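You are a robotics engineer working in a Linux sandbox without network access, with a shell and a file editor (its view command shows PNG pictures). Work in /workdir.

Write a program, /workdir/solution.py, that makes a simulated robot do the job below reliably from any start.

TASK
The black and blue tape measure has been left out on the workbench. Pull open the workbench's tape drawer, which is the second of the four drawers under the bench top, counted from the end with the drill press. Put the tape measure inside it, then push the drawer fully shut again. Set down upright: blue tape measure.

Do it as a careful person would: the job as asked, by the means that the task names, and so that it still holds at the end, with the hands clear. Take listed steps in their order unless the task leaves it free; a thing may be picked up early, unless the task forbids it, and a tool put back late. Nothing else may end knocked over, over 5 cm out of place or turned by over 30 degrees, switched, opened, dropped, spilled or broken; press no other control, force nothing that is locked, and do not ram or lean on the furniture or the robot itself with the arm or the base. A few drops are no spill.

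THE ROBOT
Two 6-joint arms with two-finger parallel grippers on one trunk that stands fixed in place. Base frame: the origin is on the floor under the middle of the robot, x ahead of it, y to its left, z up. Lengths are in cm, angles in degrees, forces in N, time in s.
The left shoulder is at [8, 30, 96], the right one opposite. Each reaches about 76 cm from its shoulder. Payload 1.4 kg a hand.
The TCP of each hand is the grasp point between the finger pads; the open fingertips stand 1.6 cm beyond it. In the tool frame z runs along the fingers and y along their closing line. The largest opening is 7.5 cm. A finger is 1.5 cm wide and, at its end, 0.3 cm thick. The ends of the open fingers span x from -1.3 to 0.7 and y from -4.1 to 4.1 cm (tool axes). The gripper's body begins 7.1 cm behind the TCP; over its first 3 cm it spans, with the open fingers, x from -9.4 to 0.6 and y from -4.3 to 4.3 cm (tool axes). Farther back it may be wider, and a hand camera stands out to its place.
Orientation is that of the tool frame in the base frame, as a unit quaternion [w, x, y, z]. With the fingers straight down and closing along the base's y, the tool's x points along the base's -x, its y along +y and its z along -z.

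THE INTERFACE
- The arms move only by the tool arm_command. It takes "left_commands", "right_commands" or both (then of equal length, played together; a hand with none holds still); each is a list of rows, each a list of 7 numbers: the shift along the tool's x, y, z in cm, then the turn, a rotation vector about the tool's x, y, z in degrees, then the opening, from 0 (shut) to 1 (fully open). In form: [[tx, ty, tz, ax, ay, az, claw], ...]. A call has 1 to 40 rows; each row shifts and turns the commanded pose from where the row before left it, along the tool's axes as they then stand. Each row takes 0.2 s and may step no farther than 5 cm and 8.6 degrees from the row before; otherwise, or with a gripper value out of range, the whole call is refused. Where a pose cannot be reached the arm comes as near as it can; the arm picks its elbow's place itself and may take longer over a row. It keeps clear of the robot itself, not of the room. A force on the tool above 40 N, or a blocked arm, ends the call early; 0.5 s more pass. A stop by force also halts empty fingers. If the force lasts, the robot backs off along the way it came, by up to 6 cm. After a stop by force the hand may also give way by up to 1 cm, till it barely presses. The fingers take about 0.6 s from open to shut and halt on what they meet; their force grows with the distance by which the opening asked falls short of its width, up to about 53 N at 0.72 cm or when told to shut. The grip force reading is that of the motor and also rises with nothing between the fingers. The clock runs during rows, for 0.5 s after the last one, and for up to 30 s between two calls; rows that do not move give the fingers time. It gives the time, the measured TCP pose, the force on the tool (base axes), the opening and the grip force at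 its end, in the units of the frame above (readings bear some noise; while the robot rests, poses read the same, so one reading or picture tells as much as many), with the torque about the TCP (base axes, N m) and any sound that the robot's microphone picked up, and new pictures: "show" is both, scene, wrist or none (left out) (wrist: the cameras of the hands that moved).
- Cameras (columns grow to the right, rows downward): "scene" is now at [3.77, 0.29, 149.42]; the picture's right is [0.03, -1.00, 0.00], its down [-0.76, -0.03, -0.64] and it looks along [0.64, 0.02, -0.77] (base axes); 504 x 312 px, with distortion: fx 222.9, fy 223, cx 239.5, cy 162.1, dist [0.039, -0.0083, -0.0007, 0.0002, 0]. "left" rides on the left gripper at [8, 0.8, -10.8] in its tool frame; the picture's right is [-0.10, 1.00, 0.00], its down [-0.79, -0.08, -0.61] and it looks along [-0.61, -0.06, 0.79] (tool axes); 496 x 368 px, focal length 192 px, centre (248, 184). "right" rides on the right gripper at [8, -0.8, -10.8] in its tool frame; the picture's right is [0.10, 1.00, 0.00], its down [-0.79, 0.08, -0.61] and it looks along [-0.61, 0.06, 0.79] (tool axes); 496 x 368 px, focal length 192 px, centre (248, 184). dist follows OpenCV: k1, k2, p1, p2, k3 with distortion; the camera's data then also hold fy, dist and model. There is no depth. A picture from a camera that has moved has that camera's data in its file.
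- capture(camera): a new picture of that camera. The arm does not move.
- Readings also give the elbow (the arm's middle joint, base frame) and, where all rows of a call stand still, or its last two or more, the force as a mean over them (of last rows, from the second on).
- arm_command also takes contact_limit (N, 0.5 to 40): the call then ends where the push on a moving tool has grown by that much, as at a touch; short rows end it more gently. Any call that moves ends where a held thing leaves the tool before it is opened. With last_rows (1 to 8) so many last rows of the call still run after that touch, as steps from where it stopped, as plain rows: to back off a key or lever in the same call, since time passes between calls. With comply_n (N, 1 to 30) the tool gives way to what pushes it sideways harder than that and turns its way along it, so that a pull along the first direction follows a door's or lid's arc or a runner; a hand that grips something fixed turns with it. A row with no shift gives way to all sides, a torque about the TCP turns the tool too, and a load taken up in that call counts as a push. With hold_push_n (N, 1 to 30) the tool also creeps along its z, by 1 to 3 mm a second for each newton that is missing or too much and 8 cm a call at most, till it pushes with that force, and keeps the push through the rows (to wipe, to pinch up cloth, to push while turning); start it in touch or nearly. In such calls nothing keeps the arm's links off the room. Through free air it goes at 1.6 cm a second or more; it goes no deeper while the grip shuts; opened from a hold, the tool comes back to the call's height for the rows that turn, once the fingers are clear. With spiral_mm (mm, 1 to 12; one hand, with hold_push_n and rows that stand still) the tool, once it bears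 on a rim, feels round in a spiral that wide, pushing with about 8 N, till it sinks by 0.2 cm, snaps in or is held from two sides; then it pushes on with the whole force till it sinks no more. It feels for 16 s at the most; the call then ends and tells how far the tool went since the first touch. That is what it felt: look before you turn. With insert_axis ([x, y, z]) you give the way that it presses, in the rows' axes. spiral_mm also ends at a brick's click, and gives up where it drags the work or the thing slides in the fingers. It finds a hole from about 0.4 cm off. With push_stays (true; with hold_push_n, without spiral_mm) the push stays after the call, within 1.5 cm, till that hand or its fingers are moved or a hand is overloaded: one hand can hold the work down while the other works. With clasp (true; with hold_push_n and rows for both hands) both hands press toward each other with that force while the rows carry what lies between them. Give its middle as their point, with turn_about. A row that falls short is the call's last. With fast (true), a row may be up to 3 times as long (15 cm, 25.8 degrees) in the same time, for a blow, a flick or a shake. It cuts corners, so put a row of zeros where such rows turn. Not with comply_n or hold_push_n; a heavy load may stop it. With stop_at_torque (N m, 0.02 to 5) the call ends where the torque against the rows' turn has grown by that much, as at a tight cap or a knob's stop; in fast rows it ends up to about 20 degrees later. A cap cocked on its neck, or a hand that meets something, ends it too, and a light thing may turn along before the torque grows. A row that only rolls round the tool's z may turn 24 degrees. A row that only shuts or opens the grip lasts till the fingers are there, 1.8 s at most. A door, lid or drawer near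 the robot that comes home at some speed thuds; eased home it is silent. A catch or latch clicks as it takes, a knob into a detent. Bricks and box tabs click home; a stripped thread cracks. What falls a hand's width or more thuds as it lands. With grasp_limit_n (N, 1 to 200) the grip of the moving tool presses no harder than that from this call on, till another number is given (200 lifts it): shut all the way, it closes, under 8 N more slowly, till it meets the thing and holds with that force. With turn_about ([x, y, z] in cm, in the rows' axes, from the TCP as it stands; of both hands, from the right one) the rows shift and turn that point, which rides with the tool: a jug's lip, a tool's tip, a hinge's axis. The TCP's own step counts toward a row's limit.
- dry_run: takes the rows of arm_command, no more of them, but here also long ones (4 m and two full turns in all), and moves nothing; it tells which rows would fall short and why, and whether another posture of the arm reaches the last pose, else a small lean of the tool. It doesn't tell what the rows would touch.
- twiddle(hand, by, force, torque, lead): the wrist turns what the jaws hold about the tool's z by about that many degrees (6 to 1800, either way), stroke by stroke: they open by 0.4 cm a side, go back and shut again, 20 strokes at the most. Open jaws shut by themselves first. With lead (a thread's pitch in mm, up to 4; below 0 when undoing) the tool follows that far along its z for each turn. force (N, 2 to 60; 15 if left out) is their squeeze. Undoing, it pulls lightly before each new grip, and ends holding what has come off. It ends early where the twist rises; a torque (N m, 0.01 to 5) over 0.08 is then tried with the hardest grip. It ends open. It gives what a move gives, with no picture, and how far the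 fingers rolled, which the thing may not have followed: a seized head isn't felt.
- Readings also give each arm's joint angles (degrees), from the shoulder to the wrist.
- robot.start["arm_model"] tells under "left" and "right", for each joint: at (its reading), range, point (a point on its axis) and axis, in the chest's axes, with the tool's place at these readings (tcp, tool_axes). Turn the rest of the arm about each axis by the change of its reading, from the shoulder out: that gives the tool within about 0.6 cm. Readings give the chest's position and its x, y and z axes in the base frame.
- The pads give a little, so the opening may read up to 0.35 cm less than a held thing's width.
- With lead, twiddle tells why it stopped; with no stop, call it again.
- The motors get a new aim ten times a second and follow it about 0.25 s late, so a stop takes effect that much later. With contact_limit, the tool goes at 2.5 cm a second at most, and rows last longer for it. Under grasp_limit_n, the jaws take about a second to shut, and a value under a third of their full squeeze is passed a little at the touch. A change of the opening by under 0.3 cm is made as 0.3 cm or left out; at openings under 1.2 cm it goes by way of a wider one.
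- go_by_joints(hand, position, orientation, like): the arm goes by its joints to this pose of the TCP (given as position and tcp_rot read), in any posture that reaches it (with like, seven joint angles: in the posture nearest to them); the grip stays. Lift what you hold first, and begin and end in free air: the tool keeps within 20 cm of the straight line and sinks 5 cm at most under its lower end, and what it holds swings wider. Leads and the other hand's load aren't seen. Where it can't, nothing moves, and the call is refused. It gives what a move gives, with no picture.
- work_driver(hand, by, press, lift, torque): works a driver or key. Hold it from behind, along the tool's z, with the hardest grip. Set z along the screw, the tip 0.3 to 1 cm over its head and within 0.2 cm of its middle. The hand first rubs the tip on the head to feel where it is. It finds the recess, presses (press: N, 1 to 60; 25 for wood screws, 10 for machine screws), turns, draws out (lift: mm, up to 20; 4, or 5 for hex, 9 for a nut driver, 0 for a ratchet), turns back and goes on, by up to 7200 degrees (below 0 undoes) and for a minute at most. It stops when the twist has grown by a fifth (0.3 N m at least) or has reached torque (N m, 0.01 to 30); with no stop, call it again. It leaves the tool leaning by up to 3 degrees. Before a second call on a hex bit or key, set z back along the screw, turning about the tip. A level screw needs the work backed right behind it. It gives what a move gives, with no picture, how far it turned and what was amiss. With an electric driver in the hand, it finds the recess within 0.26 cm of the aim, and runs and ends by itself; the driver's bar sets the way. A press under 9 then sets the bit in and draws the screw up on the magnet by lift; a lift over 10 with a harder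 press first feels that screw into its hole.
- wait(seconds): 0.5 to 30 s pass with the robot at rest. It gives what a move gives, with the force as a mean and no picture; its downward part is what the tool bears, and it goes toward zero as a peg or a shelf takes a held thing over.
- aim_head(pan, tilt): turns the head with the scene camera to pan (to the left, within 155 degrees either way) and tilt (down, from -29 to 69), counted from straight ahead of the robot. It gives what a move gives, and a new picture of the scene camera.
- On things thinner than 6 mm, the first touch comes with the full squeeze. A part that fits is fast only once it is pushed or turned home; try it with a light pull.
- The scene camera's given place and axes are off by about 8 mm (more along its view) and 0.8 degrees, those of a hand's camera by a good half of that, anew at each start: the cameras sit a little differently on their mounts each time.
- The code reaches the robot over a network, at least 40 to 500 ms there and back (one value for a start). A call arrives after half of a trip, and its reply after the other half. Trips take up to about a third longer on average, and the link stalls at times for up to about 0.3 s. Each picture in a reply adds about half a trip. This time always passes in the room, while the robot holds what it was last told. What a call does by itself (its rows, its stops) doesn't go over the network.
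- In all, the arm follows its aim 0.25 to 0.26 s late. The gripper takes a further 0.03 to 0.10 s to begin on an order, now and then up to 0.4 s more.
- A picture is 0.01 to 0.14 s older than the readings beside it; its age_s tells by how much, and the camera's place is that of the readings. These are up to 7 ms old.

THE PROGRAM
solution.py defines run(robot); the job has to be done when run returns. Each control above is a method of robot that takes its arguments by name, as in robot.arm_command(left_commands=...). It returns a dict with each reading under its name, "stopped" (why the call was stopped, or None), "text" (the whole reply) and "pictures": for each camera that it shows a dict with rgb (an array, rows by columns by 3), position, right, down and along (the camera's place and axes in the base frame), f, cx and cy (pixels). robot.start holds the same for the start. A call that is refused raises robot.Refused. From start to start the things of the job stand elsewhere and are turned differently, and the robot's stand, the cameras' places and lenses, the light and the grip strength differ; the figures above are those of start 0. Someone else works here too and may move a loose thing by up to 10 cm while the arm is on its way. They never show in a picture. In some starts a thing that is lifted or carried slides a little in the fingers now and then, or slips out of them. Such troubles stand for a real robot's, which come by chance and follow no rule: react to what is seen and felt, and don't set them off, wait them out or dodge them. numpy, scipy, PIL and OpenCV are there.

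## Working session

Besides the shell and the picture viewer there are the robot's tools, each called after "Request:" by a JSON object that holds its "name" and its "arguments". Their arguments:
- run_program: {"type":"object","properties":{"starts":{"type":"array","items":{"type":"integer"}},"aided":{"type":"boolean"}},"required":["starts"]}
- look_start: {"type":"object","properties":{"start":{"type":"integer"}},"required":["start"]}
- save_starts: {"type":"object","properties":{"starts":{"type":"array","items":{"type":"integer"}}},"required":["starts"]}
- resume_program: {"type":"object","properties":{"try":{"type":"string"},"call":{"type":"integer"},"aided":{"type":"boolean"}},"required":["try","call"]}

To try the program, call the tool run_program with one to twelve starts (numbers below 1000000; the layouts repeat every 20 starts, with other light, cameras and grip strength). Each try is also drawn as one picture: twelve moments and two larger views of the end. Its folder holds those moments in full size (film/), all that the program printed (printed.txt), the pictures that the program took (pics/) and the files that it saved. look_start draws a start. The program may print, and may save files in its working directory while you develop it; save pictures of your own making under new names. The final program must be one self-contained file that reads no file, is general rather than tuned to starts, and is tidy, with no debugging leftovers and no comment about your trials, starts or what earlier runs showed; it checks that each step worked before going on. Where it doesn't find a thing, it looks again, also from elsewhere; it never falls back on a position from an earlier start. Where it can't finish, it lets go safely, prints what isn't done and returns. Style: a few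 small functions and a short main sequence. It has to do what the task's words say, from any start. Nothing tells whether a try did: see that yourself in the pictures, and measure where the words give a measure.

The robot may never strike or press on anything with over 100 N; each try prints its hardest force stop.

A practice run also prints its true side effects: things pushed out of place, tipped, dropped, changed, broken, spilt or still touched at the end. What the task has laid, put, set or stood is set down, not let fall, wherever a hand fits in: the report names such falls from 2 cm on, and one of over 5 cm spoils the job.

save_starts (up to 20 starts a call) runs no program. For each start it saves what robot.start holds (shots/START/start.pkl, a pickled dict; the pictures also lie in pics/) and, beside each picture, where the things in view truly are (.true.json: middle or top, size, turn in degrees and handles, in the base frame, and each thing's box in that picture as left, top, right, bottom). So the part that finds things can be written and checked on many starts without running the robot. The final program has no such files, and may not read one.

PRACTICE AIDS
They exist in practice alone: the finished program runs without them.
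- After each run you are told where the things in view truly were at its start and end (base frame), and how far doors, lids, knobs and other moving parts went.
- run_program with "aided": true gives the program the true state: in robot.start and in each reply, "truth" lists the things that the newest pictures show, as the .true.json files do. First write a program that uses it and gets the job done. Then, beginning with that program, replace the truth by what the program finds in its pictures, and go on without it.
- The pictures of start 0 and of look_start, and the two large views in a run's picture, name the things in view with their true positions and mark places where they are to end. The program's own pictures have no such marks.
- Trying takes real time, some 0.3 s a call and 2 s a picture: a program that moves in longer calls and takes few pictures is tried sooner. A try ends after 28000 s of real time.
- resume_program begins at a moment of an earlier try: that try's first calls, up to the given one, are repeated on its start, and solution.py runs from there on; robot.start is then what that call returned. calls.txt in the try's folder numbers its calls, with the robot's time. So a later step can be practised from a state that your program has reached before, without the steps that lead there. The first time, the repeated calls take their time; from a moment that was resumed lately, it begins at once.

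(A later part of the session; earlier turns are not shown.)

View /workdir/viz/a.png

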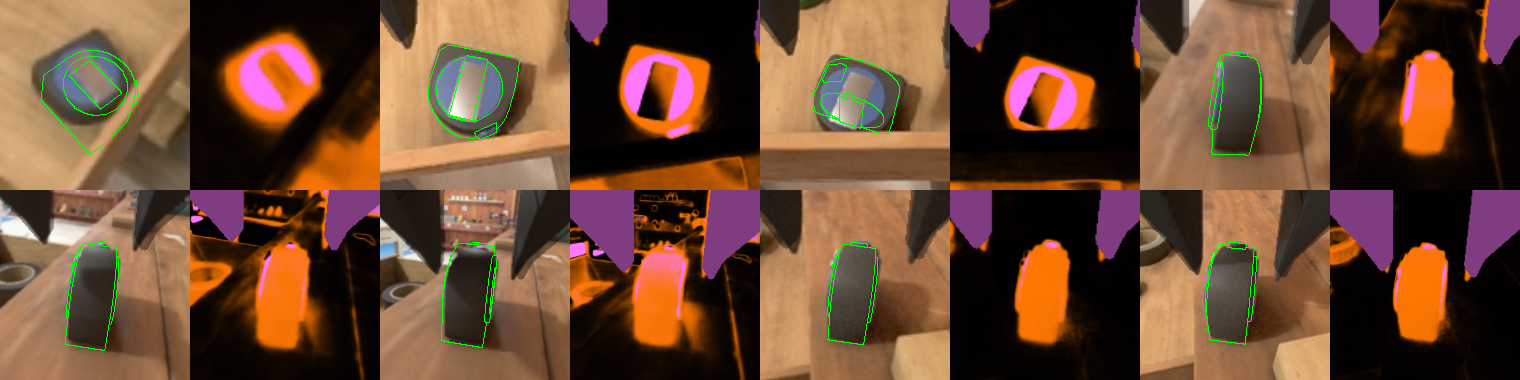

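```bash
cd /workdir && cat build.sh && wc -l src/*.py && cat src/a_head.py src/b_arm.py
```

```text
cd /workdir; cat src/a_head.py src/b_arm.py src/c_vision.py src/c_tape.py src/d_plan.py src/e_job.py "$@" > solution.py; python -c "import ast;ast.parse(open('solution.py').read())"; wc -l solution.py
  162 src/a_head.py
  237 src/b_arm.py
  130 src/c_tape.py
  183 src/c_vision.py
  193 src/d_plan.py
  267 src/e_job.py
 1172 total
"""Open the workbench's tape drawer, stand the tape measure in it and shut it again.

Lengths are in cm, angles in degrees.  The bench frame has u along the bench front
towards the drill press, d into the bench and z up; its origin is on the floor under
the middle of the shut tape drawer's handle.
"""
from collections import namedtuple

import cv2
import numpy as np
from scipy.spatial import cKDTree
from scipy.spatial.transform import Rotation

UP = np.array([0.0, 0.0, 1.0])

# The workbench and its drawers.
TOP_Z, TOP_UNDER_Z, EDGE_D, ENDS_U = 90.0, 85.5, 3.2, (-133.0, 85.5)
PITCH = 47.5
DRAWERS_U = PITCH * np.array([1.0, 0.0, -1.0, -2.0])    # from the drill press end
FRONT_D, FRONT_Z, FRONT_HALF = 3.5, (73.0, 85.2), 23.4
HANDLE_Z, HANDLE_HALF = 79.0, 4.8
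LABEL_Z, LABEL_HALF, LABEL_OK = 82.8, np.array([4.0, 0.88]), 0.62
LABEL_STROKES = ([(-2.5, 0.55), (-1.6, 0.55)], [(-2.05, 0.55), (-2.05, -0.7)],
                 [(-1.35, -0.7), (-0.8, 0.7), (-0.25, -0.7)], [(-1.1, -0.25), (-0.5, -0.25)],
                 [(0.25, -0.7), (0.25, 0.55), (0.85, 0.55), (1.05, 0.25), (0.85, -0.05), (0.25, -0.05)],
                 [(2.45, 0.55), (1.6, 0.55), (1.6, -0.55), (2.45, -0.55)], [(1.6, 0.0), (2.35, 0.0)])
FLOOR_Z, INNER_HALF, INNER_D = 75.4, 20.75, 6.4
PULL, BACK_OFF, LOOSE_HEIGHT = 29.0, 7.0, 4.5

# The tape measure: x towards its mouth, y across it, z up, from the middle of its box.
TAPE_HALF, TAPE_AXLE = np.array([3.6, 1.6, 3.35]), (-0.28, 0.0)
FAR_OK, NEAR_OK = 0.85, 1.1       # least evidence in the head's and in a hand's picture
TAPE_RESTS = [(0, 0, 0), (90, 0, 0), (-90, 0, 0)]     # turns from upright

# The robot.
CHEST = np.array([[-7.0, 16.0], [-41.5, 41.5], [84.0, 89.0]])
FINGER = np.array([(-7.3, 0, -6), (-3.6, 0.05, -2.24), (-0.55, 0, 1.28), (0.13, 0.5, 1.57), (0.94, 0.46, -1.57),
                   (0.47, 2.07, -4.23), (0.2, 2.8, -5.9)])      # outline from the inner face round the tip
HAND_CAMERA = (8.0, 0.0, -10.8)
FULL_OPEN, TAPE_GAP, HANDLE_GAP = 7.5, 6.0, 4.2


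class Trouble(Exception):
    """A step did not work."""


# ---------------------------------------------------------------- geometry

def turn(vectors):
    """Rotation matrices of rotation vectors in degrees."""
    flat = np.array(vectors, float).reshape(-1, 3)
    return Rotation.from_rotvec(flat, degrees=True).as_matrix().reshape(np.shape(vectors) + (3,))


def rotvec(matrix):
    return Rotation.from_matrix(np.array(matrix)).as_rotvec(degrees=True)


def yawed(angle):
    return turn(np.multiply.outer(angle, UP))


def bearing(vector):
    return np.degrees(np.arctan2(vector[..., 1], vector[..., 0]))


def wrapped(angle):
    return (angle + 180.0) % 360.0 - 180.0


def dot(a, b):
    return np.sum(a * b, axis=-1)


def norm(vectors):
    return np.linalg.norm(vectors, axis=-1)


def grid(*axes):
    """All combinations of the given values, as points along the last axis."""
    return np.stack(np.meshgrid(*axes, indexing="ij"), axis=-1).astype(float)


def points(*axes):
    return grid(*axes).reshape(-1, len(axes))


def box_distance(places, box):
    """Distance of places from a box given as low and high bounds; negative inside."""
    out = np.maximum(box[:, 0] - places, places - box[:, 1])
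    return norm(np.maximum(out, 0)) + np.minimum(out.max(axis=-1), 0)


class Pose:
    """A place p with axes R, or an array of them."""

    def __init__(self, p, R):
        p, R = np.asarray(p, float), np.asarray(R, float)
        shape = np.broadcast_shapes(p.shape[:-1], R.shape[:-2])
        self.p, self.R = np.broadcast_to(p, shape + (3,)), np.broadcast_to(R, shape + (3, 3))

    def __matmul__(self, other):
        return Pose(self.p + (self.R @ other.p[..., None])[..., 0], self.R @ other.R)

    def __getitem__(self, index):
        return Pose(self.p[index], self.R[index])

    def inverse(self):
        back = np.swapaxes(self.R, -1, -2)
        return Pose(-(back @ self.p[..., None])[..., 0], back)

    def outer(self, points):
        """Points given in this frame, in the surrounding frame."""
        points = np.asarray(points, float)
        if self.p.ndim == 1:
            return points @ self.R.T + self.p
        return points @ np.swapaxes(self.R, -1, -2) + self.p[..., None, :]

    def inner(self, points):
        return (np.asarray(points, float) - self.p) @ self.R

    def shifted(self, by):
        return Pose(self.p + by, self.R)

    def backed(self, distance):
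        """The pose drawn back along its own z."""
        return self.shifted(-np.asarray(distance)[..., None] * self.R[..., 2])


def between(a, b, shares):
    """Poses at these shares of the straight way from a to b."""
    t = shares[:, None]
    return Pose(a.p + t * (b.p - a.p), a.R @ turn(t * rotvec(a.R.T @ b.R)))


def upright(tape):
    return tape.R[2, 2] > 0.8


def height(axes):
    """How high the middle of a resting tape measure with these axes is above its ground."""
    return TAPE_HALF[np.argmax(np.abs(axes[..., 2, :]), axis=-1)]


def levelled(tape, ground):
    """The pose of a seen tape measure, set squarely on its ground."""
    axis = np.argmax(np.abs(tape.R[2]))
    axes = turn(np.degrees(np.cross(tape.R[:, axis] * np.sign(tape.R[2, axis]), UP))) @ tape.R
    return Pose([*tape.p[:2], ground + height(axes)], axes)


def ground_of(tape):
    return TOP_Z if tape.p[2] > TOP_UNDER_Z else FLOOR_Z


FINGERS_DOWN = np.diag([-1.0, 1.0, -1.0])


def leaning(heading, tilt):
    """Tool axes with the fingers swung up from straight down towards the heading."""
    return yawed(heading) @ turn(np.multiply.outer(tilt, [0.0, -1.0, 0.0])) @ FINGERS_DOWN


# ---------------------------------------------------------------- arms

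class Arm:
    """One arm: its kinematics, its newest readings and its moves.

    A posture is (swing, elevations of upper arm, forearm and wrist link, wrist yaw, roll).
    """

    def __init__(self, robot, side):
        self.robot, self.side, self.reading = robot, side, robot.start
        self.gap = robot.start[side + "_opening"]
        model = robot.start["arm_model"][side]
        chest = np.array(robot.start["chest position"])
        base, shoulder, _, elbow, wrist, yaw_point, roll_point = np.array(model["point"]) + chest
        tool = Pose(model["tcp"] + chest, Rotation.from_matrix(np.transpose(model["tool_axes"])).as_matrix())
        hub = roll_point + tool.R[:, 2] * dot(yaw_point - roll_point, tool.R[:, 2])
        self.base = np.array([base[0], base[1], shoulder[2]])
        self.links = np.linalg.norm([shoulder - self.base, elbow - shoulder, wrist - elbow, hub - wrist], axis=1)
        self.hub = tool.inner(hub)
        joints = [0, 1, 3, 4, 5, 6]
        room = np.array(model["range"])[joints] - np.array(model["at"])[joints, None]
        self.limits = room + self.bends(self.solve(tool)[0])[:, None]
        self.limits[[0, 4, 5]] = np.outer([100.0, *np.ptp(room[4:], axis=1) / 2], [-1, 1])
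        outward = np.sign(base[1])
        self.rest = Pose([26.0, 45.0 * outward, 108.0], leaning(40.0 * outward, 22.0))
        self.mount = np.zeros(3)

    @staticmethod
    def bends(posture):
        swing, upper, fore, wrist, yaw, roll = np.moveaxis(posture, -1, 0)
        return np.stack([swing, -upper, upper - fore, fore - wrist, yaw, roll], axis=-1)

    def solve(self, pose):
        """The posture for a tool pose, and how far the arm could still stretch."""
        offset, upper, fore, wrist = self.links
        hub = pose.p + pose.R @ self.hub - self.base
        swing = bearing(hub)
        local = np.swapaxes(yawed(swing), -1, -2) @ pose.R
        ahead, aside, above = np.moveaxis(local[..., 2], -1, 0)
        dip, yaw = np.arctan2(above, ahead), np.arcsin(np.clip(aside, -1, 1))
        dip = np.where(dip > np.pi / 2, dip - 2 * np.pi, dip)
        hinge = np.stack([-np.sin(dip), 0 * dip, np.cos(dip)], axis=-1)
        roll = np.arctan2(dot(hinge, local[..., 1]), -dot(hinge, local[..., 0]))
        x = np.hypot(hub[..., 0], hub[..., 1]) - offset - wrist * np.cos(dip)
        z = hub[..., 2] - wrist * np.sin(dip)
        span = np.hypot(x, z)
        rise = np.arccos(np.clip((upper**2 + span**2 - fore**2) / (2 * upper * span), -1, 1))
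        drop = np.arccos(np.clip((fore**2 + span**2 - upper**2) / (2 * fore * span), -1, 1))
        chord = np.arctan2(z, x)
        angles = np.degrees([chord + rise, chord - drop, dip, yaw, roll])
        return np.stack([swing, *angles], axis=-1), upper + fore - span

    def unfold(self, posture):
        """The tool pose of a posture, and points along the forearm and wrist."""
        swing, upper, fore, wrist, yaw, roll = np.moveaxis(posture, -1, 0)

        def along(elevation):
            a, e = np.radians(swing), np.radians(elevation)
            return np.stack([np.cos(a) * np.cos(e), np.sin(a) * np.cos(e), np.sin(e)], axis=-1)

        elbow = self.base + self.links[0] * along(0 * swing) + self.links[1] * along(upper)
        knuckle = elbow + self.links[2] * along(fore)
        hub = knuckle + self.links[3] * along(wrist)
        R = leaning(swing, wrist + 90) @ turn(np.multiply.outer(yaw, [-1.0, 0, 0])) @ yawed(roll)
        points = [elbow, (2 * elbow + knuckle) / 3, (elbow + 2 * knuckle) / 3, knuckle, hub + 6 * along(wrist + 90)]
        return Pose(hub - R @ self.hub, R), np.stack(points, axis=-2)

    def ease(self, pose):
        """Degrees left to the nearest joint limit; a nearly stretched arm counts as one."""
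        posture, stretch = self.solve(pose)
        bends = self.bends(posture)
        room = np.minimum(bends - self.limits[:, 0], self.limits[:, 1] - bends)
        return np.minimum(room.min(axis=-1), 8.0 * stretch)

    def eased(self, pose, swing, draw=0.0):
        """The pose, as far as reach demands, with the fingers swung outwards and drawn in."""
        share = np.linspace(0, 1, 7).reshape((-1,) + (1,) * pose.p.ndim)
        radial = yawed(bearing(pose.p - self.base))
        options = Pose(pose.p - share * draw * radial[..., 0], turn(-share * swing * radial[..., 1]) @ pose.R)
        best = np.argmax(np.minimum(self.ease(options), 16.0) - share[..., 0], axis=0)
        return options[(best, *np.indices(best.shape))]

    def balls(self, poses, gap):
        """Centres and radii of balls that cover hand and forearm at these tool poses."""
        hand, forearm = hand_balls(gap), self.unfold(self.solve(poses)[0])[1]
        centres = np.concatenate([poses.outer(hand[:, :3]), forearm], axis=-2)
        return centres, np.concatenate([hand[:, 3], np.full(forearm.shape[-2], 4.0)])

    @property
    def pose(self):
        w, x, y, z = self.reading[self.side + "_tcp_rot"]
        return Pose(self.reading[self.side + "_position"], Rotation.from_quat([x, y, z, w]).as_matrix())

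    @property
    def opening(self):
        return self.reading[self.side + "_opening"]

    @property
    def force(self):
        return np.array(self.reading.get(self.side + "_mean force", self.reading[self.side + "_contact_force"]))

    def send(self, steps):
        """Play steps (shift and turn); tells whether all of them ran."""
        rows = [[*map(float, step), min(1.0, self.gap / FULL_OPEN)] for step in steps]
        for first in range(0, len(rows), 40):
            self.reading = self.robot.arm_command(**{self.side + "_commands": rows[first:first + 40]})
            if self.reading["stopped"]:
                print(f"{self.side} arm stopped: {self.reading['stopped']}")
                return False
        return True

    def follow(self, poses, pace=3.0, start=None, pause=0):
        """Move through the poses, by at most `pace` cm a row; the steps count from `start` or the measured pose."""
        steps, last = [], start or self.pose
        for goal in poses:
            whole = last.inverse() @ goal
            count = max(np.linalg.norm(whole.p) / pace, np.linalg.norm(rotvec(whole.R)) / min(8.0, 4 * pace))
            for pose in between(last, goal, np.linspace(0, 1, int(count) + 2)[1:]):
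                step = last.inverse() @ pose
                steps.append([*step.p, *rotvec(step.R)])
                last = pose
        return self.send(steps + [np.zeros(6)] * pause)

    def go(self, goal, pace=3.0, within=None):
        """Move straight to the goal; with `within`, make up for the soft joints' lag."""
        arrived = self.follow([goal], pace)
        for _ in range(3 if within else 0):
            if not arrived or np.linalg.norm(goal.p - self.pose.p) < within:
                break
            arrived = self.follow([goal], 1.0)
        return arrived

    def nudge(self, shift, pace=1.0):
        """Shift the arm's aim and let it come to rest."""
        return self.follow([self.pose.shifted(shift)], pace, pause=3)

    def grip(self, gap):
        self.gap = gap
        self.follow([], pause=3)

    def look(self):
        """A new picture from the hand, with the fingers masked out."""
        camera = Camera(self.robot.capture(camera=self.side)["pictures"][self.side])
        camera.pose = camera.pose.shifted(self.pose.R @ self.mount)
        camera.hide(camera.project(self.pose.outer(finger_outline(self.opening))), 2)
        return camera

    def get_ready(self):
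        """Rise to the rest pose, and learn from the open fingers where the hand's camera sits."""
        views = [(self.pose, Camera(self.robot.start["pictures"][self.side]))]
        self.gap = FULL_OPEN
        self.follow([self.eased(self.pose.shifted(13.0 * UP), 20.0), self.rest])
        camera = self.look()
        views.append((self.pose, camera))
        for tool, camera in views:
            camera.pose = tool.inverse() @ camera.pose
        self.mount = mount_error([camera for _, camera in views])

    def travel(self, goal, room):
        """Swing to the goal through free air, drawing the arm in on the way if need be."""
        t = np.linspace(0, 1, 25)[:, None]
        start, end = self.solve(self.pose)[0], self.solve(goal)[0]
        direct = start + t * (end - start)
        inward = (self.solve(self.rest)[0] - direct) * [0, 1, 1, 1, 0, 0] * np.sin(np.pi * t)
        ways = self.unfold(direct + np.linspace(0, 1, 6)[:, None, None] * inward)[0]
        clear = np.minimum(room.clearance(self, ways, max(self.gap, self.opening)), 4.0)
        best = np.argmax(clear.mean(axis=1) + clear.min(axis=1) - 0.02 * np.arange(6))
        if clear[best].min() < min(0.5, clear[best, 0], clear[best, -1]) - 0.2:
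            raise Trouble(f"the {self.side} arm has no free way")
        stride = int(np.clip(60 / np.abs(end - start).max().clip(1), 1, 6))
        self.follow([*ways[best][stride:-1:stride], goal])
        if np.linalg.norm(self.pose.p - goal.p) > 4.0:
            raise Trouble(f"the {self.side} arm did not get to its goal")

    def withdraw(self, room):
        """Draw the open fingers up and back from what is between them, and go to rest."""
        for _ in range(4):
            if self.pose.p[2] > TOP_Z + 11:
                break
            back = -self.pose.R[:, 2]
            directions = np.array([UP, (2 * UP + back) / 3, (UP + 2 * back) / 3, back])
            ways = self.eased(self.pose.shifted(np.linspace(2, 10, 5)[:, None, None] * directions), 10.0)
            clear = np.minimum(room.clearance(self, ways, self.gap), 3.0)
            self.follow(ways[:, np.argmax(clear.min(axis=0) + clear.mean(axis=0) + directions[:, 2])], pace=2.1)
        if norm(self.pose.p - self.rest.p) > 4.0:
            self.travel(self.rest, room)


def hand_balls(gap):
    """Balls (x, y, z, radius; tool frame) that cover the hand."""
    balls = [(7.5, 0, -10.8, 1.8), (3.5, 0, -10.8, 1.0)] + [(-4.4, 0, z, 3.0) for z in (-10, -14, -17)]
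    for side in (-1, 1):
        balls += [(0, side * (gap / 2 + 0.2), 1.1, 0.5), (-0.6, side * (gap / 2 + 0.5), -1.2, 1.3)]
        balls += [(x, side * (gap / 2 + 1.2), -5.2, 1.4) for x in (-0.5, -3, -5.5, -8.3)]
        balls += [(x, side * 3.0, -7.5, 1.6) for x in (-0.8, -4.4, -8)]
    return np.array(balls, float)


class Room:
    """What the arms must keep clear of: the bench, the drawer and loose things."""

    def __init__(self, bench, pulled=0.0, loose=()):
        self.bench, self.pulled, self.loose = bench, pulled, loose      # loose: (footprints, their top)
        self.head_error = np.zeros(3)

    def with_tape(self, tape):
        outline = self.bench.inner(tape.outer(points([-3, -1, 1, 3], [-1.5, 1.5], [-3, -1, 1, 3])))
        return Room(self.bench, self.pulled, [*self.loose, (cKDTree(outline[:, :2]), outline[:, 2].max() + 0.5)])

    def boxes(self):
        front, (low, rim) = FRONT_D - self.pulled, FRONT_Z
        boxes = [(*ENDS_U, EDGE_D, 80, TOP_UNDER_Z, TOP_Z),
                 (ENDS_U[0], -INNER_HALF, FRONT_D, 80, low, TOP_Z),   # the other drawers
                 (INNER_HALF, ENDS_U[1], FRONT_D, 80, low, TOP_Z),
                 (*ENDS_U, 38, 80, TOP_Z, 150),                       # appliances along the wall
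                 (PITCH, ENDS_U[1], 18, 80, TOP_Z, 170),              # drill press
                 (-FRONT_HALF, FRONT_HALF, front, 80, low, FLOOR_Z),
                 (-FRONT_HALF, FRONT_HALF, front, INNER_D - self.pulled, low, rim),
                 (-FRONT_HALF + 1, -INNER_HALF, front, INNER_D, low, rim),
                 (INNER_HALF, FRONT_HALF - 1, front, INNER_D, low, rim)]
        return np.array(boxes).reshape(-1, 3, 2)

    def distance(self, places):
        local = self.bench.inner(places)
        least = np.min([box_distance(local, box) for box in self.boxes()], axis=0)
        for footprints, top in self.loose:
            above = np.maximum(local[..., 2] - top, 0)
            near = above < np.minimum(least, 10.0)
            flat = footprints.query(local[near][:, :2], distance_upper_bound=10.0)[0]
            least[near] = np.minimum(least[near], np.hypot(flat, above[near]))
        return least

    def clearance(self, arm, poses, gap):
        """Least distance of the hand and forearm from anything, for each tool pose."""
        centres, radii = arm.balls(poses, gap)
        return (np.minimum(self.distance(centres), box_distance(centres, CHEST)) - radii).min(axis=-1)
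```

```bash
cd /workdir && cat src/c_vision.py src/c_tape.py
```

```text
# ---------------------------------------------------------------- pictures

class Camera:
    """A picture, its colour tones and the place it was taken from."""

    def __init__(self, picture):
        axes = np.transpose([picture["right"], picture["down"], picture["along"]])
        self.pose = Pose(picture["position"], Rotation.from_matrix(axes).as_matrix())
        self.focal = np.array([picture["f"], picture.get("fy", picture["f"])])
        self.centre = np.array([picture["cx"], picture["cy"]]) - 0.5
        self.dist = np.array(picture.get("dist", np.zeros(5)), float)
        red, green, blue = np.moveaxis(blurred(np.asarray(picture["rgb"], np.float32), 0.7), -1, 0)
        self.light, self.red, self.green = (red + green + blue) / 3, red - blue, green - (red + blue) / 2
        self.warmth = self.red / (red + blue + 12)
        self.free = np.ones_like(red)       # 0 where the hand hides the room

    def project(self, points):
        x, y, z = np.moveaxis(self.pose.inner(points), -1, 0)
        x, y = np.array([x, y]) / np.maximum(z, 0.01)
        if self.dist.any():
            k1, k2, p1, p2, k3 = self.dist
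            r = np.minimum(x * x + y * y, 3.0)
            gain = 1 + r * (k1 + r * (k2 + r * k3)) + 2 * (p1 * y + p2 * x)
            x, y = x * gain + p2 * r, y * gain + p1 * r
        return np.clip(np.stack([x, y], axis=-1) * self.focal + self.centre, -999, 2999).astype(np.float32)

    def sample(self, image, points):
        """Values of an image where the points show in it; 0 beyond its border."""
        pixels = self.project(points)
        values = cv2.remap(image, pixels.reshape(-1, pixels.shape[-2], 2), None, cv2.INTER_LINEAR)
        return values.reshape(pixels.shape[:-1] + image.shape[2:])

    def hide(self, outline, margin):
        corners = [outline.round().astype(np.int32)]
        cv2.fillPoly(self.free, corners, 0)
        cv2.polylines(self.free, corners, True, 0, 2 * margin + 1)


def blurred(image, sigma):
    return cv2.GaussianBlur(image, (0, 0), sigma)


def climb(score, start, spread, rounds=20):
    """The highest score near the start and its parameters, by a narrowing random search."""
    random = np.random.default_rng(0)
    mean, shape = np.array(start, float), np.diag(np.square(spread))
    for _ in range(rounds):
        trials = random.multivariate_normal(mean, shape, 64)
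        steps = trials[np.argsort(-score(trials))[:10]] - mean
        mean, shape = mean + steps.mean(axis=0), (shape + steps.T @ steps / len(steps)) / 2
    return score(mean[None])[0], mean


def refine(score, pose, spread, rounds=20, doubt=np.inf):
    """Climb by shifting a pose and turning it about the base's axes; `doubt` holds it back."""
    def moved(by):
        return Pose(pose.p + by[..., :3], turn(by[..., 3:]) @ pose.R)

    value, best = climb(lambda by: score(moved(by)) - np.sum((by / doubt) ** 2, axis=-1), np.zeros(6), spread, rounds)
    return value, moved(best)


def finger_outline(gap):
    """The outline of fingers and gripper as the hand's camera sees it, in the tool frame."""
    finger = FINGER + [0, gap / 2, 0]
    return np.vstack([finger, [[0, 7, -12], [0, -7, -12]], finger[::-1] * [1, -1, 1]])


def mount_error(views):
    """How far the hand's camera sits from its given place, judged by the open fingers' edges.

    The views are cameras placed in the tool frame.
    """
    corners = FINGER + [0, FULL_OPEN / 2, 0]
    edges = np.vstack([np.linspace(corners[i], corners[i + 1], 9) for i in (1, 1, 3, 4)])
    outward = np.repeat([[0, -1.0, 0], [0, 1.0, 0]], 18, axis=0)
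    edges, outward = np.vstack([edges, edges * [1, -1, 1]]), np.vstack([outward, -outward])
    tones = [view.warmth + 0.12 * np.log(view.light + 7) for view in views]

    def contrast(errors):
        seen = edges - errors[:, None]
        return np.mean([np.tanh((view.sample(tone, seen + by * outward) - view.sample(tone, seen - by * outward)) / 0.2)
                        for view, tone in zip(views, tones) for by in (0.1, 0.25)], axis=(0, 2))

    errors = points(*[np.linspace(-1.5, 1.5, 11)] * 3)
    value, error = climb(contrast, errors[np.argmax(contrast(errors))], [0.2] * 3)
    return error if value > 0.25 else np.zeros(3)


# ---------------------------------------------------------------- finding the drawer

def front_seen(camera, benches, u):
    """For bench poses and places u along them: how much an orange top shows over dull fronts."""
    orange = (1 + np.tanh((camera.warmth - 0.36) / 0.05)) / 2
    dull = (1 - orange) * (1 + np.tanh((camera.warmth - 0.15) / 0.03)) / 2 * (camera.light < 140)
    rows = (orange, EDGE_D + 6, TOP_Z), (orange, EDGE_D, TOP_Z - 1), (dull, FRONT_D, 81), (dull, FRONT_D, 77)
    return np.prod([camera.sample(image, benches.outer(points(u, [d], [z]))) for image, d, z in rows], axis=0)


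def drawers_seen(camera, benches):
    """For bench poses: how well the seams, labels, handles and the top's edge show in place."""
    shade = np.log(camera.light + 5)
    dark = np.clip(blurred(shade, 2.5) - shade, -0.2, 0.2) / 0.2
    grey = np.clip(blurred(camera.warmth, 3) - camera.warmth, -0.08, 0.08) / 0.08
    across = np.add.outer(DRAWERS_U[:3], np.linspace(-3.5, 3.5, 8)).ravel()
    along = np.linspace(-60, 60, 41)
    marks = ((dark, 1.5, points(DRAWERS_U[:3] - PITCH / 2, [FRONT_D], np.linspace(75, 84, 7))),
             (grey, 1.0, points(across, [FRONT_D], [LABEL_Z])),
             (grey, 1.0, points(across, [0], [HANDLE_Z])),
             (grey, 0.5, points(along, [EDGE_D], [TOP_UNDER_Z - 1.5])),
             (grey, -0.5, points(along, [EDGE_D], [TOP_UNDER_Z + 1.5])))
    return sum(weight * camera.sample(image, benches.outer(where)).mean(axis=-1) for image, weight, where in marks)


def drill_press_seen(camera, benches):
    """For bench poses: how much of the drill press's blue foot shows at their first end."""
    foot = points(np.linspace(54, 70, 5), np.linspace(26, 34, 3), [TOP_Z + 2])
    return camera.sample(np.float32(camera.warmth < 0), benches.outer(foot)).mean(axis=-1)


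def bench_guesses(cameras):
    """Poses of the bench in these pictures, likeliest first; they differ by whole drawers."""
    def placed(heading, u, d):
        axes = yawed(heading - 90.0)
        return Pose(np.asarray(u)[..., None] * axes[..., 0] + np.asarray(d)[..., None] * axes[..., 1], axes)

    heading, d = points(np.arange(-90, 91, 2), np.arange(25, 85, 1.5)).T
    lines = placed(heading, 0, d)
    length = np.max([front_seen(camera, lines, np.arange(-120, 121, 4)) for camera in cameras], axis=0).sum(axis=-1)
    if length.max() < 12:
        return []
    best = np.argmax(length)
    near = placed(*(points(np.arange(-3, 3.1, 0.75), np.arange(0, PITCH, 0.7), np.arange(-3, 3.1, 0.6))
                    + [heading[best], -PITCH / 2, d[best]]).T)
    bench = near[np.argmax(sum(drawers_seen(camera, near) for camera in cameras))]
    benches = bench.shifted(np.outer(PITCH * np.arange(-2, 3), bench.R[:, 0]))
    fronts = np.max([front_seen(camera, benches, np.arange(-118, 76, 2)) for camera in cameras], axis=0)
    press = np.max([drill_press_seen(camera, benches) for camera in cameras], axis=0)
    return [benches[i] for i in np.argsort(-fronts.mean(axis=-1) - 0.3 * press)]


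def label_pattern():
    """The tape drawer's label, white letters on black on the wood, and its points on the front."""
    scale = 100
    picture = np.full((320, 1000), 0.35, np.float32)

    def pixels(line):
        return np.int32(np.round(np.array(line) * [scale, -scale] + [500, 160]))

    cv2.rectangle(picture, *map(tuple, pixels([-LABEL_HALF, LABEL_HALF]).tolist()), 0.0, -1)
    letters = np.zeros_like(picture)
    cv2.polylines(letters, [pixels(stroke) for stroke in LABEL_STROKES], False, 1.0, 27)
    picture = cv2.resize(blurred(picture + letters * (np.abs(np.arange(320) - 160) < 68)[:, None], 5), (100, 32),
                         interpolation=cv2.INTER_AREA)
    z, u = np.moveaxis(grid((15.5 - np.arange(32)) / 10, (np.arange(100) - 49.5) / 10), -1, 0)
    return picture, np.stack([u, 0 * u, z], axis=-1)


def find_handle(camera, room):
    """The middle of the tape drawer's handle, from the label above it; None if that does not show."""
    pattern, plate = label_pattern()
    label = room.bench @ Pose([0, FRONT_D - room.pulled, LABEL_Z], np.eye(3))
    shade = np.sqrt(camera.light)

    def likeness(labels):
        where = labels.outer(plate.reshape(-1, 3))
        weight, seen = camera.sample(camera.free, where), camera.sample(shade, where)
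        total = weight.sum(axis=-1, keepdims=True) + 1
        a, b = (x - np.sum(weight * x, axis=-1, keepdims=True) / total for x in (seen, pattern.ravel()))
        match = dot(weight * a, b) / np.sqrt(dot(weight * a, a) * dot(weight * b, b) + 1)
        return match * np.minimum(weight.mean(axis=-1) / 0.7, 1)

    field = label.outer(np.roll(grid(np.arange(9, -9, -0.1), np.arange(-12, 12, 0.1), [0])[:, :, 0], -1, axis=-1))
    starts = []
    for depth in np.arange(-4, 4.1, 1.0):
        moved = field + depth * label.R[:, 1]
        match = cv2.matchTemplate(camera.sample(shade, moved), pattern[5:-5, 16:-16], cv2.TM_CCOEFF_NORMED)
        row, column = np.unravel_index(np.argmax(match), match.shape)
        starts.append(moved[row + 11, column + 34])
    starts = Pose(starts, label.R)
    value, label = refine(likeness, starts[np.argmax(likeness(starts))], [0.4] * 3 + [2.0] * 3, 26, [np.inf] * 3 + [40] * 3)
    return label.outer([0, -FRONT_D, HANDLE_Z - LABEL_Z]) if value > LABEL_OK else None

# ---------------------------------------------------------------- finding the tape measure

def tape_parts():
    """The tape measure's convex parts: corners, the plane each stands out of, and (solid, blue) shares."""
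    def arc(radius, first, last, count):
        return radius * yawed(np.linspace(first, last, count))[:, :2, 0] + TAPE_AXLE

    def prism(outline, *sides):
        return np.array([(x, y, z) for x, z in outline for y in sides])

    case = np.vstack([arc(3.32, 0, 180, 13), [(-3.6, -2.75), (-3.0, -3.35), (3.2, -3.35), (3.2, -2.0)]])
    disc, button = arc(2.62, 0, 340, 18), np.vstack([arc(3.32, 39, 69, 2), arc(3.62, 43, 65, 2)])
    label, clip = (points([-x, x], [-z, z]) + TAPE_AXLE for x, z in ((1.9, 1.15), (0.9, 2.5)))
    return [(prism(case, -1.35, 1.35), (0, 0, 0), 0.0, (1, 0)),
            (prism(disc, -1.35, -1.62), (0, -1, 0), 1.35, (1, 1)),
            (prism(disc, 1.35, 1.62), (0, 1, 0), 1.35, (1, 1)),
            (prism(button, -0.65, 0.65), (0.59, 0, 0.81), 2.7, (1, 1)),
            (prism(label, -1.62), (0, -1, 0), 1.62, (1, 0)),
            (prism(clip, 1.62, 1.75), (0, 1, 0), 1.62, (0.3, 0))]


def tape_colours(camera):
    """Per pixel, from -1 to 1: whether it is black or blue rather than wood, and whether it is blue."""
    light = camera.light
    blue = np.tanh((9 - 0.17 * light - camera.red) / (3 + 0.05 * light))
    solid = np.min([np.tanh((20 + 0.4 * light - camera.red) / (6 + 0.1 * light)),
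                    np.tanh((8 + 0.1 * light - camera.green) / 4),
                    np.maximum(np.tanh((135 - light) / 25), blue)], axis=0)
    return np.stack([solid, np.minimum(blue, solid)], axis=-1) * camera.free[..., None]


class TapeView:
    """The part of a picture round a place, for comparing drawings of the tape measure with it."""

    def __init__(self, camera, place, width=16.0, pixels=128):
        self.camera, self.parts, self.size, self.area = camera, tape_parts(), (pixels, pixels), (pixels / width) ** 2
        self.zoom = pixels / width * max(camera.pose.inner(place)[2], 5.0) / camera.focal[0]
        self.corner = camera.project(place) - pixels / 2 / self.zoom
        warp = np.column_stack([np.eye(2), -self.corner]) * self.zoom
        self.colours = cv2.warpAffine(tape_colours(camera), warp, self.size)
        self.weights = self.colours * np.float32([1.0, 0.6])

    def drawings(self, tapes):
        outlines = [np.int32((self.camera.project(tapes.outer(part[0])) - self.corner) * self.zoom * 16)
                    for part in self.parts]
        for i, eye in enumerate((tapes.inverse() @ self.camera.pose).p):
            drawing = np.zeros_like(self.colours)
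            depth = [k if eye @ normal > offset else -k for k, (_, normal, offset, _) in enumerate(self.parts)]
            for k in np.argsort(depth):
                cv2.fillConvexPoly(drawing, cv2.convexHull(outlines[k][i]), self.parts[k][3], cv2.LINE_4, 4)
            yield drawing

    def match(self, tapes):
        return np.array([np.vdot(drawing, self.weights) for drawing in self.drawings(tapes)]) / self.area / 30

    def evidence(self, tape):
        """How clearly the drawing's area shows solid, its blue parts blue and its surroundings wooden."""
        body, blue = np.moveaxis(np.float32(next(self.drawings(tape[None])) > 0.9), -1, 0)
        filled = np.float32(blurred(body, 2.0) > 0.1)
        ring = np.float32(blurred(filled, 4.0) > 0.05) - filled
        solid, colour = np.moveaxis(self.colours, -1, 0)
        return sum(np.vdot(mask, image) / (np.vdot(mask, image != 0) + self.area)
                   for mask, image in ((body, solid), (blue, colour / 2), (ring, -solid)))


def tape_blobs(camera, room):
    """Places on the bench top and in the open drawer that show a black and blue blob, with their ground."""
    colours, blobs = tape_colours(camera), []
    for ground, u, d in ((TOP_Z, (-48, 50), (EDGE_D - 1, 36)),
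                         (FLOOR_Z, (-INNER_HALF, INNER_HALF), (INNER_D - room.pulled, INNER_D + 3))):
        places = room.bench.outer(grid(np.arange(u[0] - 8, u[1] + 8, 0.5), np.arange(d[0] - 8, d[1] + 8, 0.5), [ground + 2.5]))
        solid, blue = np.moveaxis(camera.sample(colours + 1, places[:, :, 0]) / 2, -1, 0)
        tint = np.clip(blurred(blue, 4.0) / 0.2, 0.3, 1)
        blob = (blurred(solid, 4.0) - blurred(solid, 10.0)) * tint
        peaks = (blob == cv2.dilate(blob, np.ones((15, 15))))[16:-16, 16:-16] & (blob[16:-16, 16:-16] > 0.05)
        blobs += [(blob[i, j], places[i, j, 0], ground) for i, j in np.argwhere(peaks) + 16]
    return [blob[1:] for blob in sorted(blobs, key=lambda blob: -blob[0])[:3]]


def fit_tape(camera, place, ground, near):
    """The evidence for a tape measure resting about there, and its pose; a `near` camera tells its distance."""
    view = TapeView(camera, place, 20.0, 104)
    axes = (yawed(np.arange(0, 360, 20.0)) @ turn(TAPE_RESTS)[:, None]).reshape(-1, 3, 3)
    ray = (place - camera.pose.p) / min((place - camera.pose.p)[2], -1.0)
    poses = Pose(place + np.outer(ground + height(axes) - place[2], ray), axes)
    moves = np.vstack([points([-1, 0, 1], [-1, 0, 1], [0]), np.outer([-1.5, 1.5] * near, ray)])

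    def score(tapes):
        return view.match(tapes) - ((tapes.p[:, 2] - height(tapes.R) - ground) / 15) ** 2

    for reach, share in ((1.8, 1.0), (1.0, 0.5), (0.6, 0.5), (0.3, 0.5)):
        tried = poses[:, None].shifted(reach * moves)
        values = np.array([score(tried[i]) for i in range(len(tried.p))])
        keep = np.argsort(-values.max(axis=1))[:int(len(values) * share)]
        poses = tried[keep, values.argmax(axis=1)[keep]]
    spread = [0.4, 0.4, 0.6 * near, 2.5 * near, 2.5 * near, 7]
    fits = [refine(score, poses[i], spread, 12, [np.inf] * 3 + [45, 45, np.inf]) for i in range(5)]
    tape = max(fits, key=lambda fit: fit[0] + 0.06 * upright(fit[1]))[1]
    return view.evidence(tape), tape


def find_tape(camera, room, near=False):
    """The tape measure's pose on the bench top or in the open drawer, or None."""
    fits = [fit_tape(camera, place, ground, near) for place, ground in tape_blobs(camera, room)]
    evidence, tape = max(fits, key=lambda fit: fit[0], default=(0, None))
    return tape if evidence > (NEAR_OK if near else FAR_OK) else None


def track_tape(camera, tape):
    """The tape measure's pose refined in a close picture, or None if it is no longer there."""
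    view = TapeView(camera, tape.p)
    tape = refine(view.match, tape, [0.6] * 3 + [2, 2, 4], 18, [12] * 3 + [35, 35, 60])[1]
    return tape if view.evidence(tape) > NEAR_OK else None


def loose_things(camera, room, tape):
    """Footprints and tops of all else on the bench top and in the drawer that is not their wood."""
    camera.hide(cv2.convexHull(camera.project(tape.outer(tape_parts()[0][0]))), 3)
    tones = np.stack([camera.green / np.maximum(camera.red, 5), -0.4 * camera.warmth], axis=-1)
    things = []
    for ground, u, d in ((TOP_Z, (-45, 48), (EDGE_D + 2, 37)),
                         (FLOOR_Z, (-INNER_HALF, INNER_HALF), (INNER_D - room.pulled, INNER_D))):
        places = grid(np.arange(*u, 0.6), np.arange(*d, 0.6), [ground + 0.6, ground + 1.6])
        seen = camera.sample(tones, room.bench.outer(places))
        odd = (seen - np.percentile(seen, 40, axis=0)).max(axis=-1) > 0.042      # each plank has its own colour
        odd &= camera.sample(camera.free, room.bench.outer(places)) > 0.5
        covered = cv2.morphologyEx(np.uint8(odd.all(axis=-1)), cv2.MORPH_OPEN, np.ones((3, 3))) > 0
        things.append((cKDTree(places[covered][:, 0, :2]), ground + LOOSE_HEIGHT))
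    return things
```

```bash
cd /workdir && cat src/d_plan.py
```

```text
# ---------------------------------------------------------------- planning

Handle = namedtuple("Handle", "arm hold lean pull")
Plan = namedtuple("Plan", "score arm gap pick grip way")


def drawn(room, hold, lean, distance):
    """A hold on the handle with the drawer that much farther out; it steepens by `lean` degrees a cm."""
    along, inward, _ = room.bench.R.T
    return Pose(hold.p - np.multiply.outer(distance, inward), turn(np.multiply.outer(-lean * distance, along)) @ hold.R)


def plan_handle(arms, room):
    """The arm for the drawer, its hold on the shut drawer's handle, its lean on the way, and how far to pull."""
    bench = room.bench
    corners = bench.outer([[-FRONT_HALF, FRONT_D, 0], [FRONT_HALF, FRONT_D, 0]])
    pulls = np.linspace(0, min(PULL, (corners[:, 0].min() - CHEST[0, 1] - 3.5) / max(bench.R[0, 1], 0.1)), 29)
    tilt, roll, lean = points(np.arange(25, 61, 5), [-90, 90], [0, 0.2, 0.4, 0.6]).T
    holds = bench @ Pose([0, 0, HANDLE_Z], leaning(90.0, tilt) @ yawed(roll))
    along = drawn(room, holds[:, None], lean[:, None], pulls)
    options = []
    for arm in arms:
        free = tilt[:, None] - np.outer(lean, pulls) > 22.0
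        for poses in (along, along.shifted(-3.0 * bench.R[:, 1]), along.backed(BACK_OFF)):
            centres, radii = arm.balls(poses, HANDLE_GAP)
            free &= (arm.ease(poses) > 3.0) & ((box_distance(centres, CHEST) - radii).min(axis=-1) > 1.5)
        count = np.cumprod(free, axis=1).sum(axis=1)
        spare_reach = np.minimum(arm.solve(holds)[1], 7.0)      # the soft arm aims well ahead when it pushes
        score = count + 2.0 * spare_reach + 0.1 * tilt - 4.0 * lean + 0.2 * np.minimum(arm.ease(along).min(axis=1), 15.0)
        options += [(score[i], Handle(arm, holds[i], lean[i], pulls[count[i] - 1])) for i in np.flatnonzero(count > 15)]
    if not options:
        raise Trouble("the drawer's handle is out of reach")
    return max(options, key=lambda option: option[0])[1]


def plan_look(arm, room, target, like):
    """A tool pose with axes near `like` from which the hand's camera sees the target from above, or None."""
    turns = points(*[np.arange(-48, 49, 12)] * 3)
    looks = Pose(target, turn(turns) @ like)[:, None].backed(np.array([10.0, 13.0, 17.0]))
    sight = looks.outer([HAND_CAMERA])[..., 0, :] - target
    ease = arm.ease(looks)
    score = 0.1 * np.minimum(ease, 15) + 3 * np.minimum(sight[..., 2] / norm(sight), 0.7) - 0.025 * norm(turns)[:, None]
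    score -= [0.0, 0.2, 0.6]
    usable = (ease > 4) & (score > np.median(score))
    clear = room.clearance(arm, looks[usable], FULL_OPEN)
    if not (clear > 1.5).any():
        return None
    return looks[usable][np.argmax(score[usable] + np.minimum(clear, 3.5) - 99 * (clear <= 1.5))]


def resting_axes(tape):
    """Axes in the tape measure's frame with z up; where it lies, x points from its round top to its base."""
    if upright(tape):
        return np.eye(3)
    side = np.sign(tape.R[2, 1])
    return np.transpose([-UP, [-side, 0, 0], [0, side, 0]])


def tape_grips(tape):
    """Grips in the tape measure's frame: across its flat sides if it stands, else across its rim.

    Gives the tool poses once the fingers have shut, slightly askew poses to come in
    with (shutting squares the tape measure up), and a drawback for each of those.
    """
    axes = resting_axes(tape)
    if upright(tape):
        heading, tilt, level = points([0, 180], np.arange(-28, 66, 4), [0.6, 1.6]).T
        skews = points([-8, -4, 0, 4, 8], [0], [-12, 0, 12])
        drawback = 0.02 * np.abs(tilt - 24) + 0.04 * np.maximum(tilt - 44, 0) + 0.4 * level
    else:
        heading, tilt, level = points([0, 90, 180, 270], np.arange(-32, 57, 4), [0.6]).T
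        skews = points([-8, 0, 8], [-8, 0, 8], [-15, 0, 15])
        drawback = 0.01 * np.abs(tilt - 15) + 0.5 * (heading % 180 > 0)
    held = Pose(np.outer(level, axes[:, 2]), axes @ leaning(heading, tilt))
    askew = Pose(held.p[:, None], turn(skews @ axes.T) @ held.R[:, None])
    return held, askew, drawback[:, None] + np.abs(skews) @ [0.06, 0.06, 0.05]


def way_in(arm, tool, gap):
    """The two tool poses from which the hand looks on its way in to a grip."""
    far, near = (6.0, 2.5) if gap == TAPE_GAP else (7.5, 4.5)
    return arm.eased(tool.backed(far), 12.0), arm.eased(tool.backed(near), 4.0)


def rate_picks(arm, room, tools, gap):
    """How well the arm can come in to each tool pose and lift from it; -99 where it cannot."""
    poses = [*way_in(arm, tools, gap), arm.eased(tools.shifted(2.5 * UP), 6.0, 2.0)]
    ease = np.min([arm.ease(tools), *(arm.ease(pose) + 4 for pose in poses)], axis=0)
    usable, clear = ease > 4.0, np.zeros(ease.shape)
    leeway = UP * (gap == FULL_OPEN)        # the fingertips may graze the ground beside a lying tape measure
    for things, least in ((Room(room.bench, room.pulled), 0.5), (room, -1.2)):
        clear[usable] = np.min([things.clearance(arm, pose[usable].shifted(leeway), gap) for pose in (tools, *poses)], axis=0)
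        usable &= clear > least
    return np.where(usable, 0.1 * np.minimum(ease, 18.0) + np.minimum(clear, 2.2), -99.0)


def spots(room, u, d, ground, axes):
    """Poses of the tape measure resting with these axes up, over a grid of the bench frame and at all
    headings, and how far each keeps from other things."""
    u, d, heading = points(u, d, np.arange(-180, 180, 15)).T
    tapes = room.bench @ Pose(np.column_stack([u, d, 0 * u + ground + height(axes.T)]), yawed(heading) @ axes.T)
    outline = tapes.outer(points([-3.4, 0, 3.4], [-1.5, 1.5], [-3, 3]))
    u, d, _ = np.moveaxis(room.bench.inner(outline), -1, 0)
    if ground == TOP_Z:
        clear = d - EDGE_D
    else:
        clear = np.min([INNER_HALF - np.abs(u), d - INNER_D + room.pulled, EDGE_D - 1 - d], axis=0)
    for footprints, _ in room.loose:
        clear = np.minimum(clear, footprints.query(np.stack([u, d], axis=-1), distance_upper_bound=5.0)[0])
    return tapes, clear.min(axis=-1)


def drawer_goals(room):
    """Upright poses on free spots of the drawer's floor, and their worth."""
    goals, clear = spots(room, np.arange(-16, 17, 2.0), np.arange(INNER_D + 5 - room.pulled, 0, 2.0), FLOOR_Z, np.eye(3))
    return goals[clear > 2.0], np.minimum(clear, 4.5)[clear > 2.0]


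def bench_goals(room, arm, tape, axes):
    """Poses on free spots of the bench top from which the arm can take the tape measure better, and their worth."""
    goals, clear = spots(room, np.arange(-30, 31, 3.0), np.arange(EDGE_D + 6, 25, 3.0), TOP_Z, axes)
    next_grips = leaning(np.array([[0.0], [180.0]]), 32.0) if axes[2, 2] else leaning(np.zeros((1, 1)), 48.0)
    tools = goals @ Pose(axes[:, 2], axes @ next_grips)
    ease = arm.ease(tools)
    ease[ease > 8] *= room.clearance(arm, tools[ease > 8].shifted(UP), FULL_OPEN) > 1.0
    worth = np.minimum(clear, 5.0) + 0.1 * np.minimum(ease.max(axis=0), 15.0) - 0.08 * norm(goals.p - tape.p)
    usable = (clear > 2.5) & (ease.max(axis=0) > 8.0)
    return goals[usable], worth[usable]


def carry_way(arm, room, grip, gap, tape, goal):
    """Tool poses that lift the tape measure, carry it low over bench and drawer and lower it to the goal, or None."""
    for lift in (2.5, 6.5):
        level = TOP_Z + TAPE_HALF[2] + lift
        start, end = (pose.shifted((level - pose.p[2]) * UP) for pose in (tape, goal))
        parts = [between(a, b, np.linspace(0, 1, count)[1:])
                 for a, b, count in ((tape, start, 3 + 3 * (level > tape.p[2] + 10)), (start, end, 9), (end, goal, 5))]
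        u, d, z = room.bench.inner(np.vstack([part.p for part in parts])).T
        u = np.where(d < EDGE_D + 3, np.clip(u, 3 - INNER_HALF, INNER_HALF - 3), u)
        if ground_of(tape) == FLOOR_Z:
            d[:5] = np.minimum(d[:5], EDGE_D - 5.5)
        way = Pose(room.bench.outer(np.column_stack([u, d, z])), np.vstack([part.R for part in parts]))
        tools = arm.eased(way @ grip, 10.0, 2.5)
        over = way.outer(points([-3.4, 3.4], [-1.5, 1.5], [-3.3, 3.3]))[len(parts[0].p):-4]
        if arm.ease(tools).min() > 4.0 and room.clearance(arm, tools[1:-1], gap).min() > 0.7:
            if lift > 3 or room.distance(over).min() > 1.5:
                return Pose(np.vstack([tools.p[:-1], (goal @ grip).p]), np.vstack([tools.R[:-1], [(goal @ grip).R]]))
    return None


def plan_set_down(arm, room, grip, gap, tape, goals, worth):
    """The score of the best goal that the arm can bring the tape measure to with this grip, and the way there."""
    tools = goals @ grip
    ease = arm.ease(tools)
    usable = np.flatnonzero((ease > 4.0) & (tools.R[:, 2, 2] < -0.3))
    if not len(usable):
        return None
    raised = 0.0 if upright(goals[0]) else 2.0
    clear = room.clearance(arm, tools[usable].shifted(raised * UP), gap)
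    usable, clear = usable[clear > 1.2], clear[clear > 1.2]
    clear = np.minimum(room.clearance(arm, tools[usable].shifted(3 * UP), gap), clear + 3)
    twist = np.degrees(np.arccos(np.clip((np.sum(goals.R[usable] * tape.R, axis=(1, 2)) - 1) / 2, -1, 1)))
    score = worth[usable] + np.minimum(clear, 4.5) + 0.08 * np.minimum(ease[usable], 15.0) - 0.005 * twist
    for index in np.argsort(-score)[:40:3]:
        way = carry_way(arm, room, grip, gap, tape, goals[usable[index]])
        if way:
            return score[index], way
    return None


def plan_move(arms, room, tape):
    """A grip and a way to stand the tape measure in the drawer or, failing that, to a handier pose on the bench."""
    held, askew, drawback = tape_grips(tape)
    gap = TAPE_GAP if upright(tape) else FULL_OPEN
    ratings = [(arm, rate_picks(arm, room, tape @ askew, gap) - drawback) for arm in arms]
    aims = (lambda arm: drawer_goals(room), lambda arm: bench_goals(room, arm, tape, np.eye(3)),
            lambda arm: bench_goals(room, arm, tape, resting_axes(tape)))
    for aim in aims:
        plans = []
        for arm, table in ratings:
            rating, skew = table.max(axis=1), table.argmax(axis=1)
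            goals, found = aim(arm), len(plans)
            for i in np.argsort(-rating)[:np.sum(rating > -50)]:
                squared = tape @ askew[i, skew[i]] @ held[i].inverse()
                best = plan_set_down(arm, room, held[i], gap, squared, *goals)
                if best:
                    plans.append(Plan(best[0] + 2 * rating[i], arm, gap, askew[i, skew[i]], held[i], best[1]))
                if len(plans) == found + 10:
                    break
        if plans:
            return max(plans, key=lambda plan: plan.score)
    raise Trouble("the tape measure cannot be reached")
```

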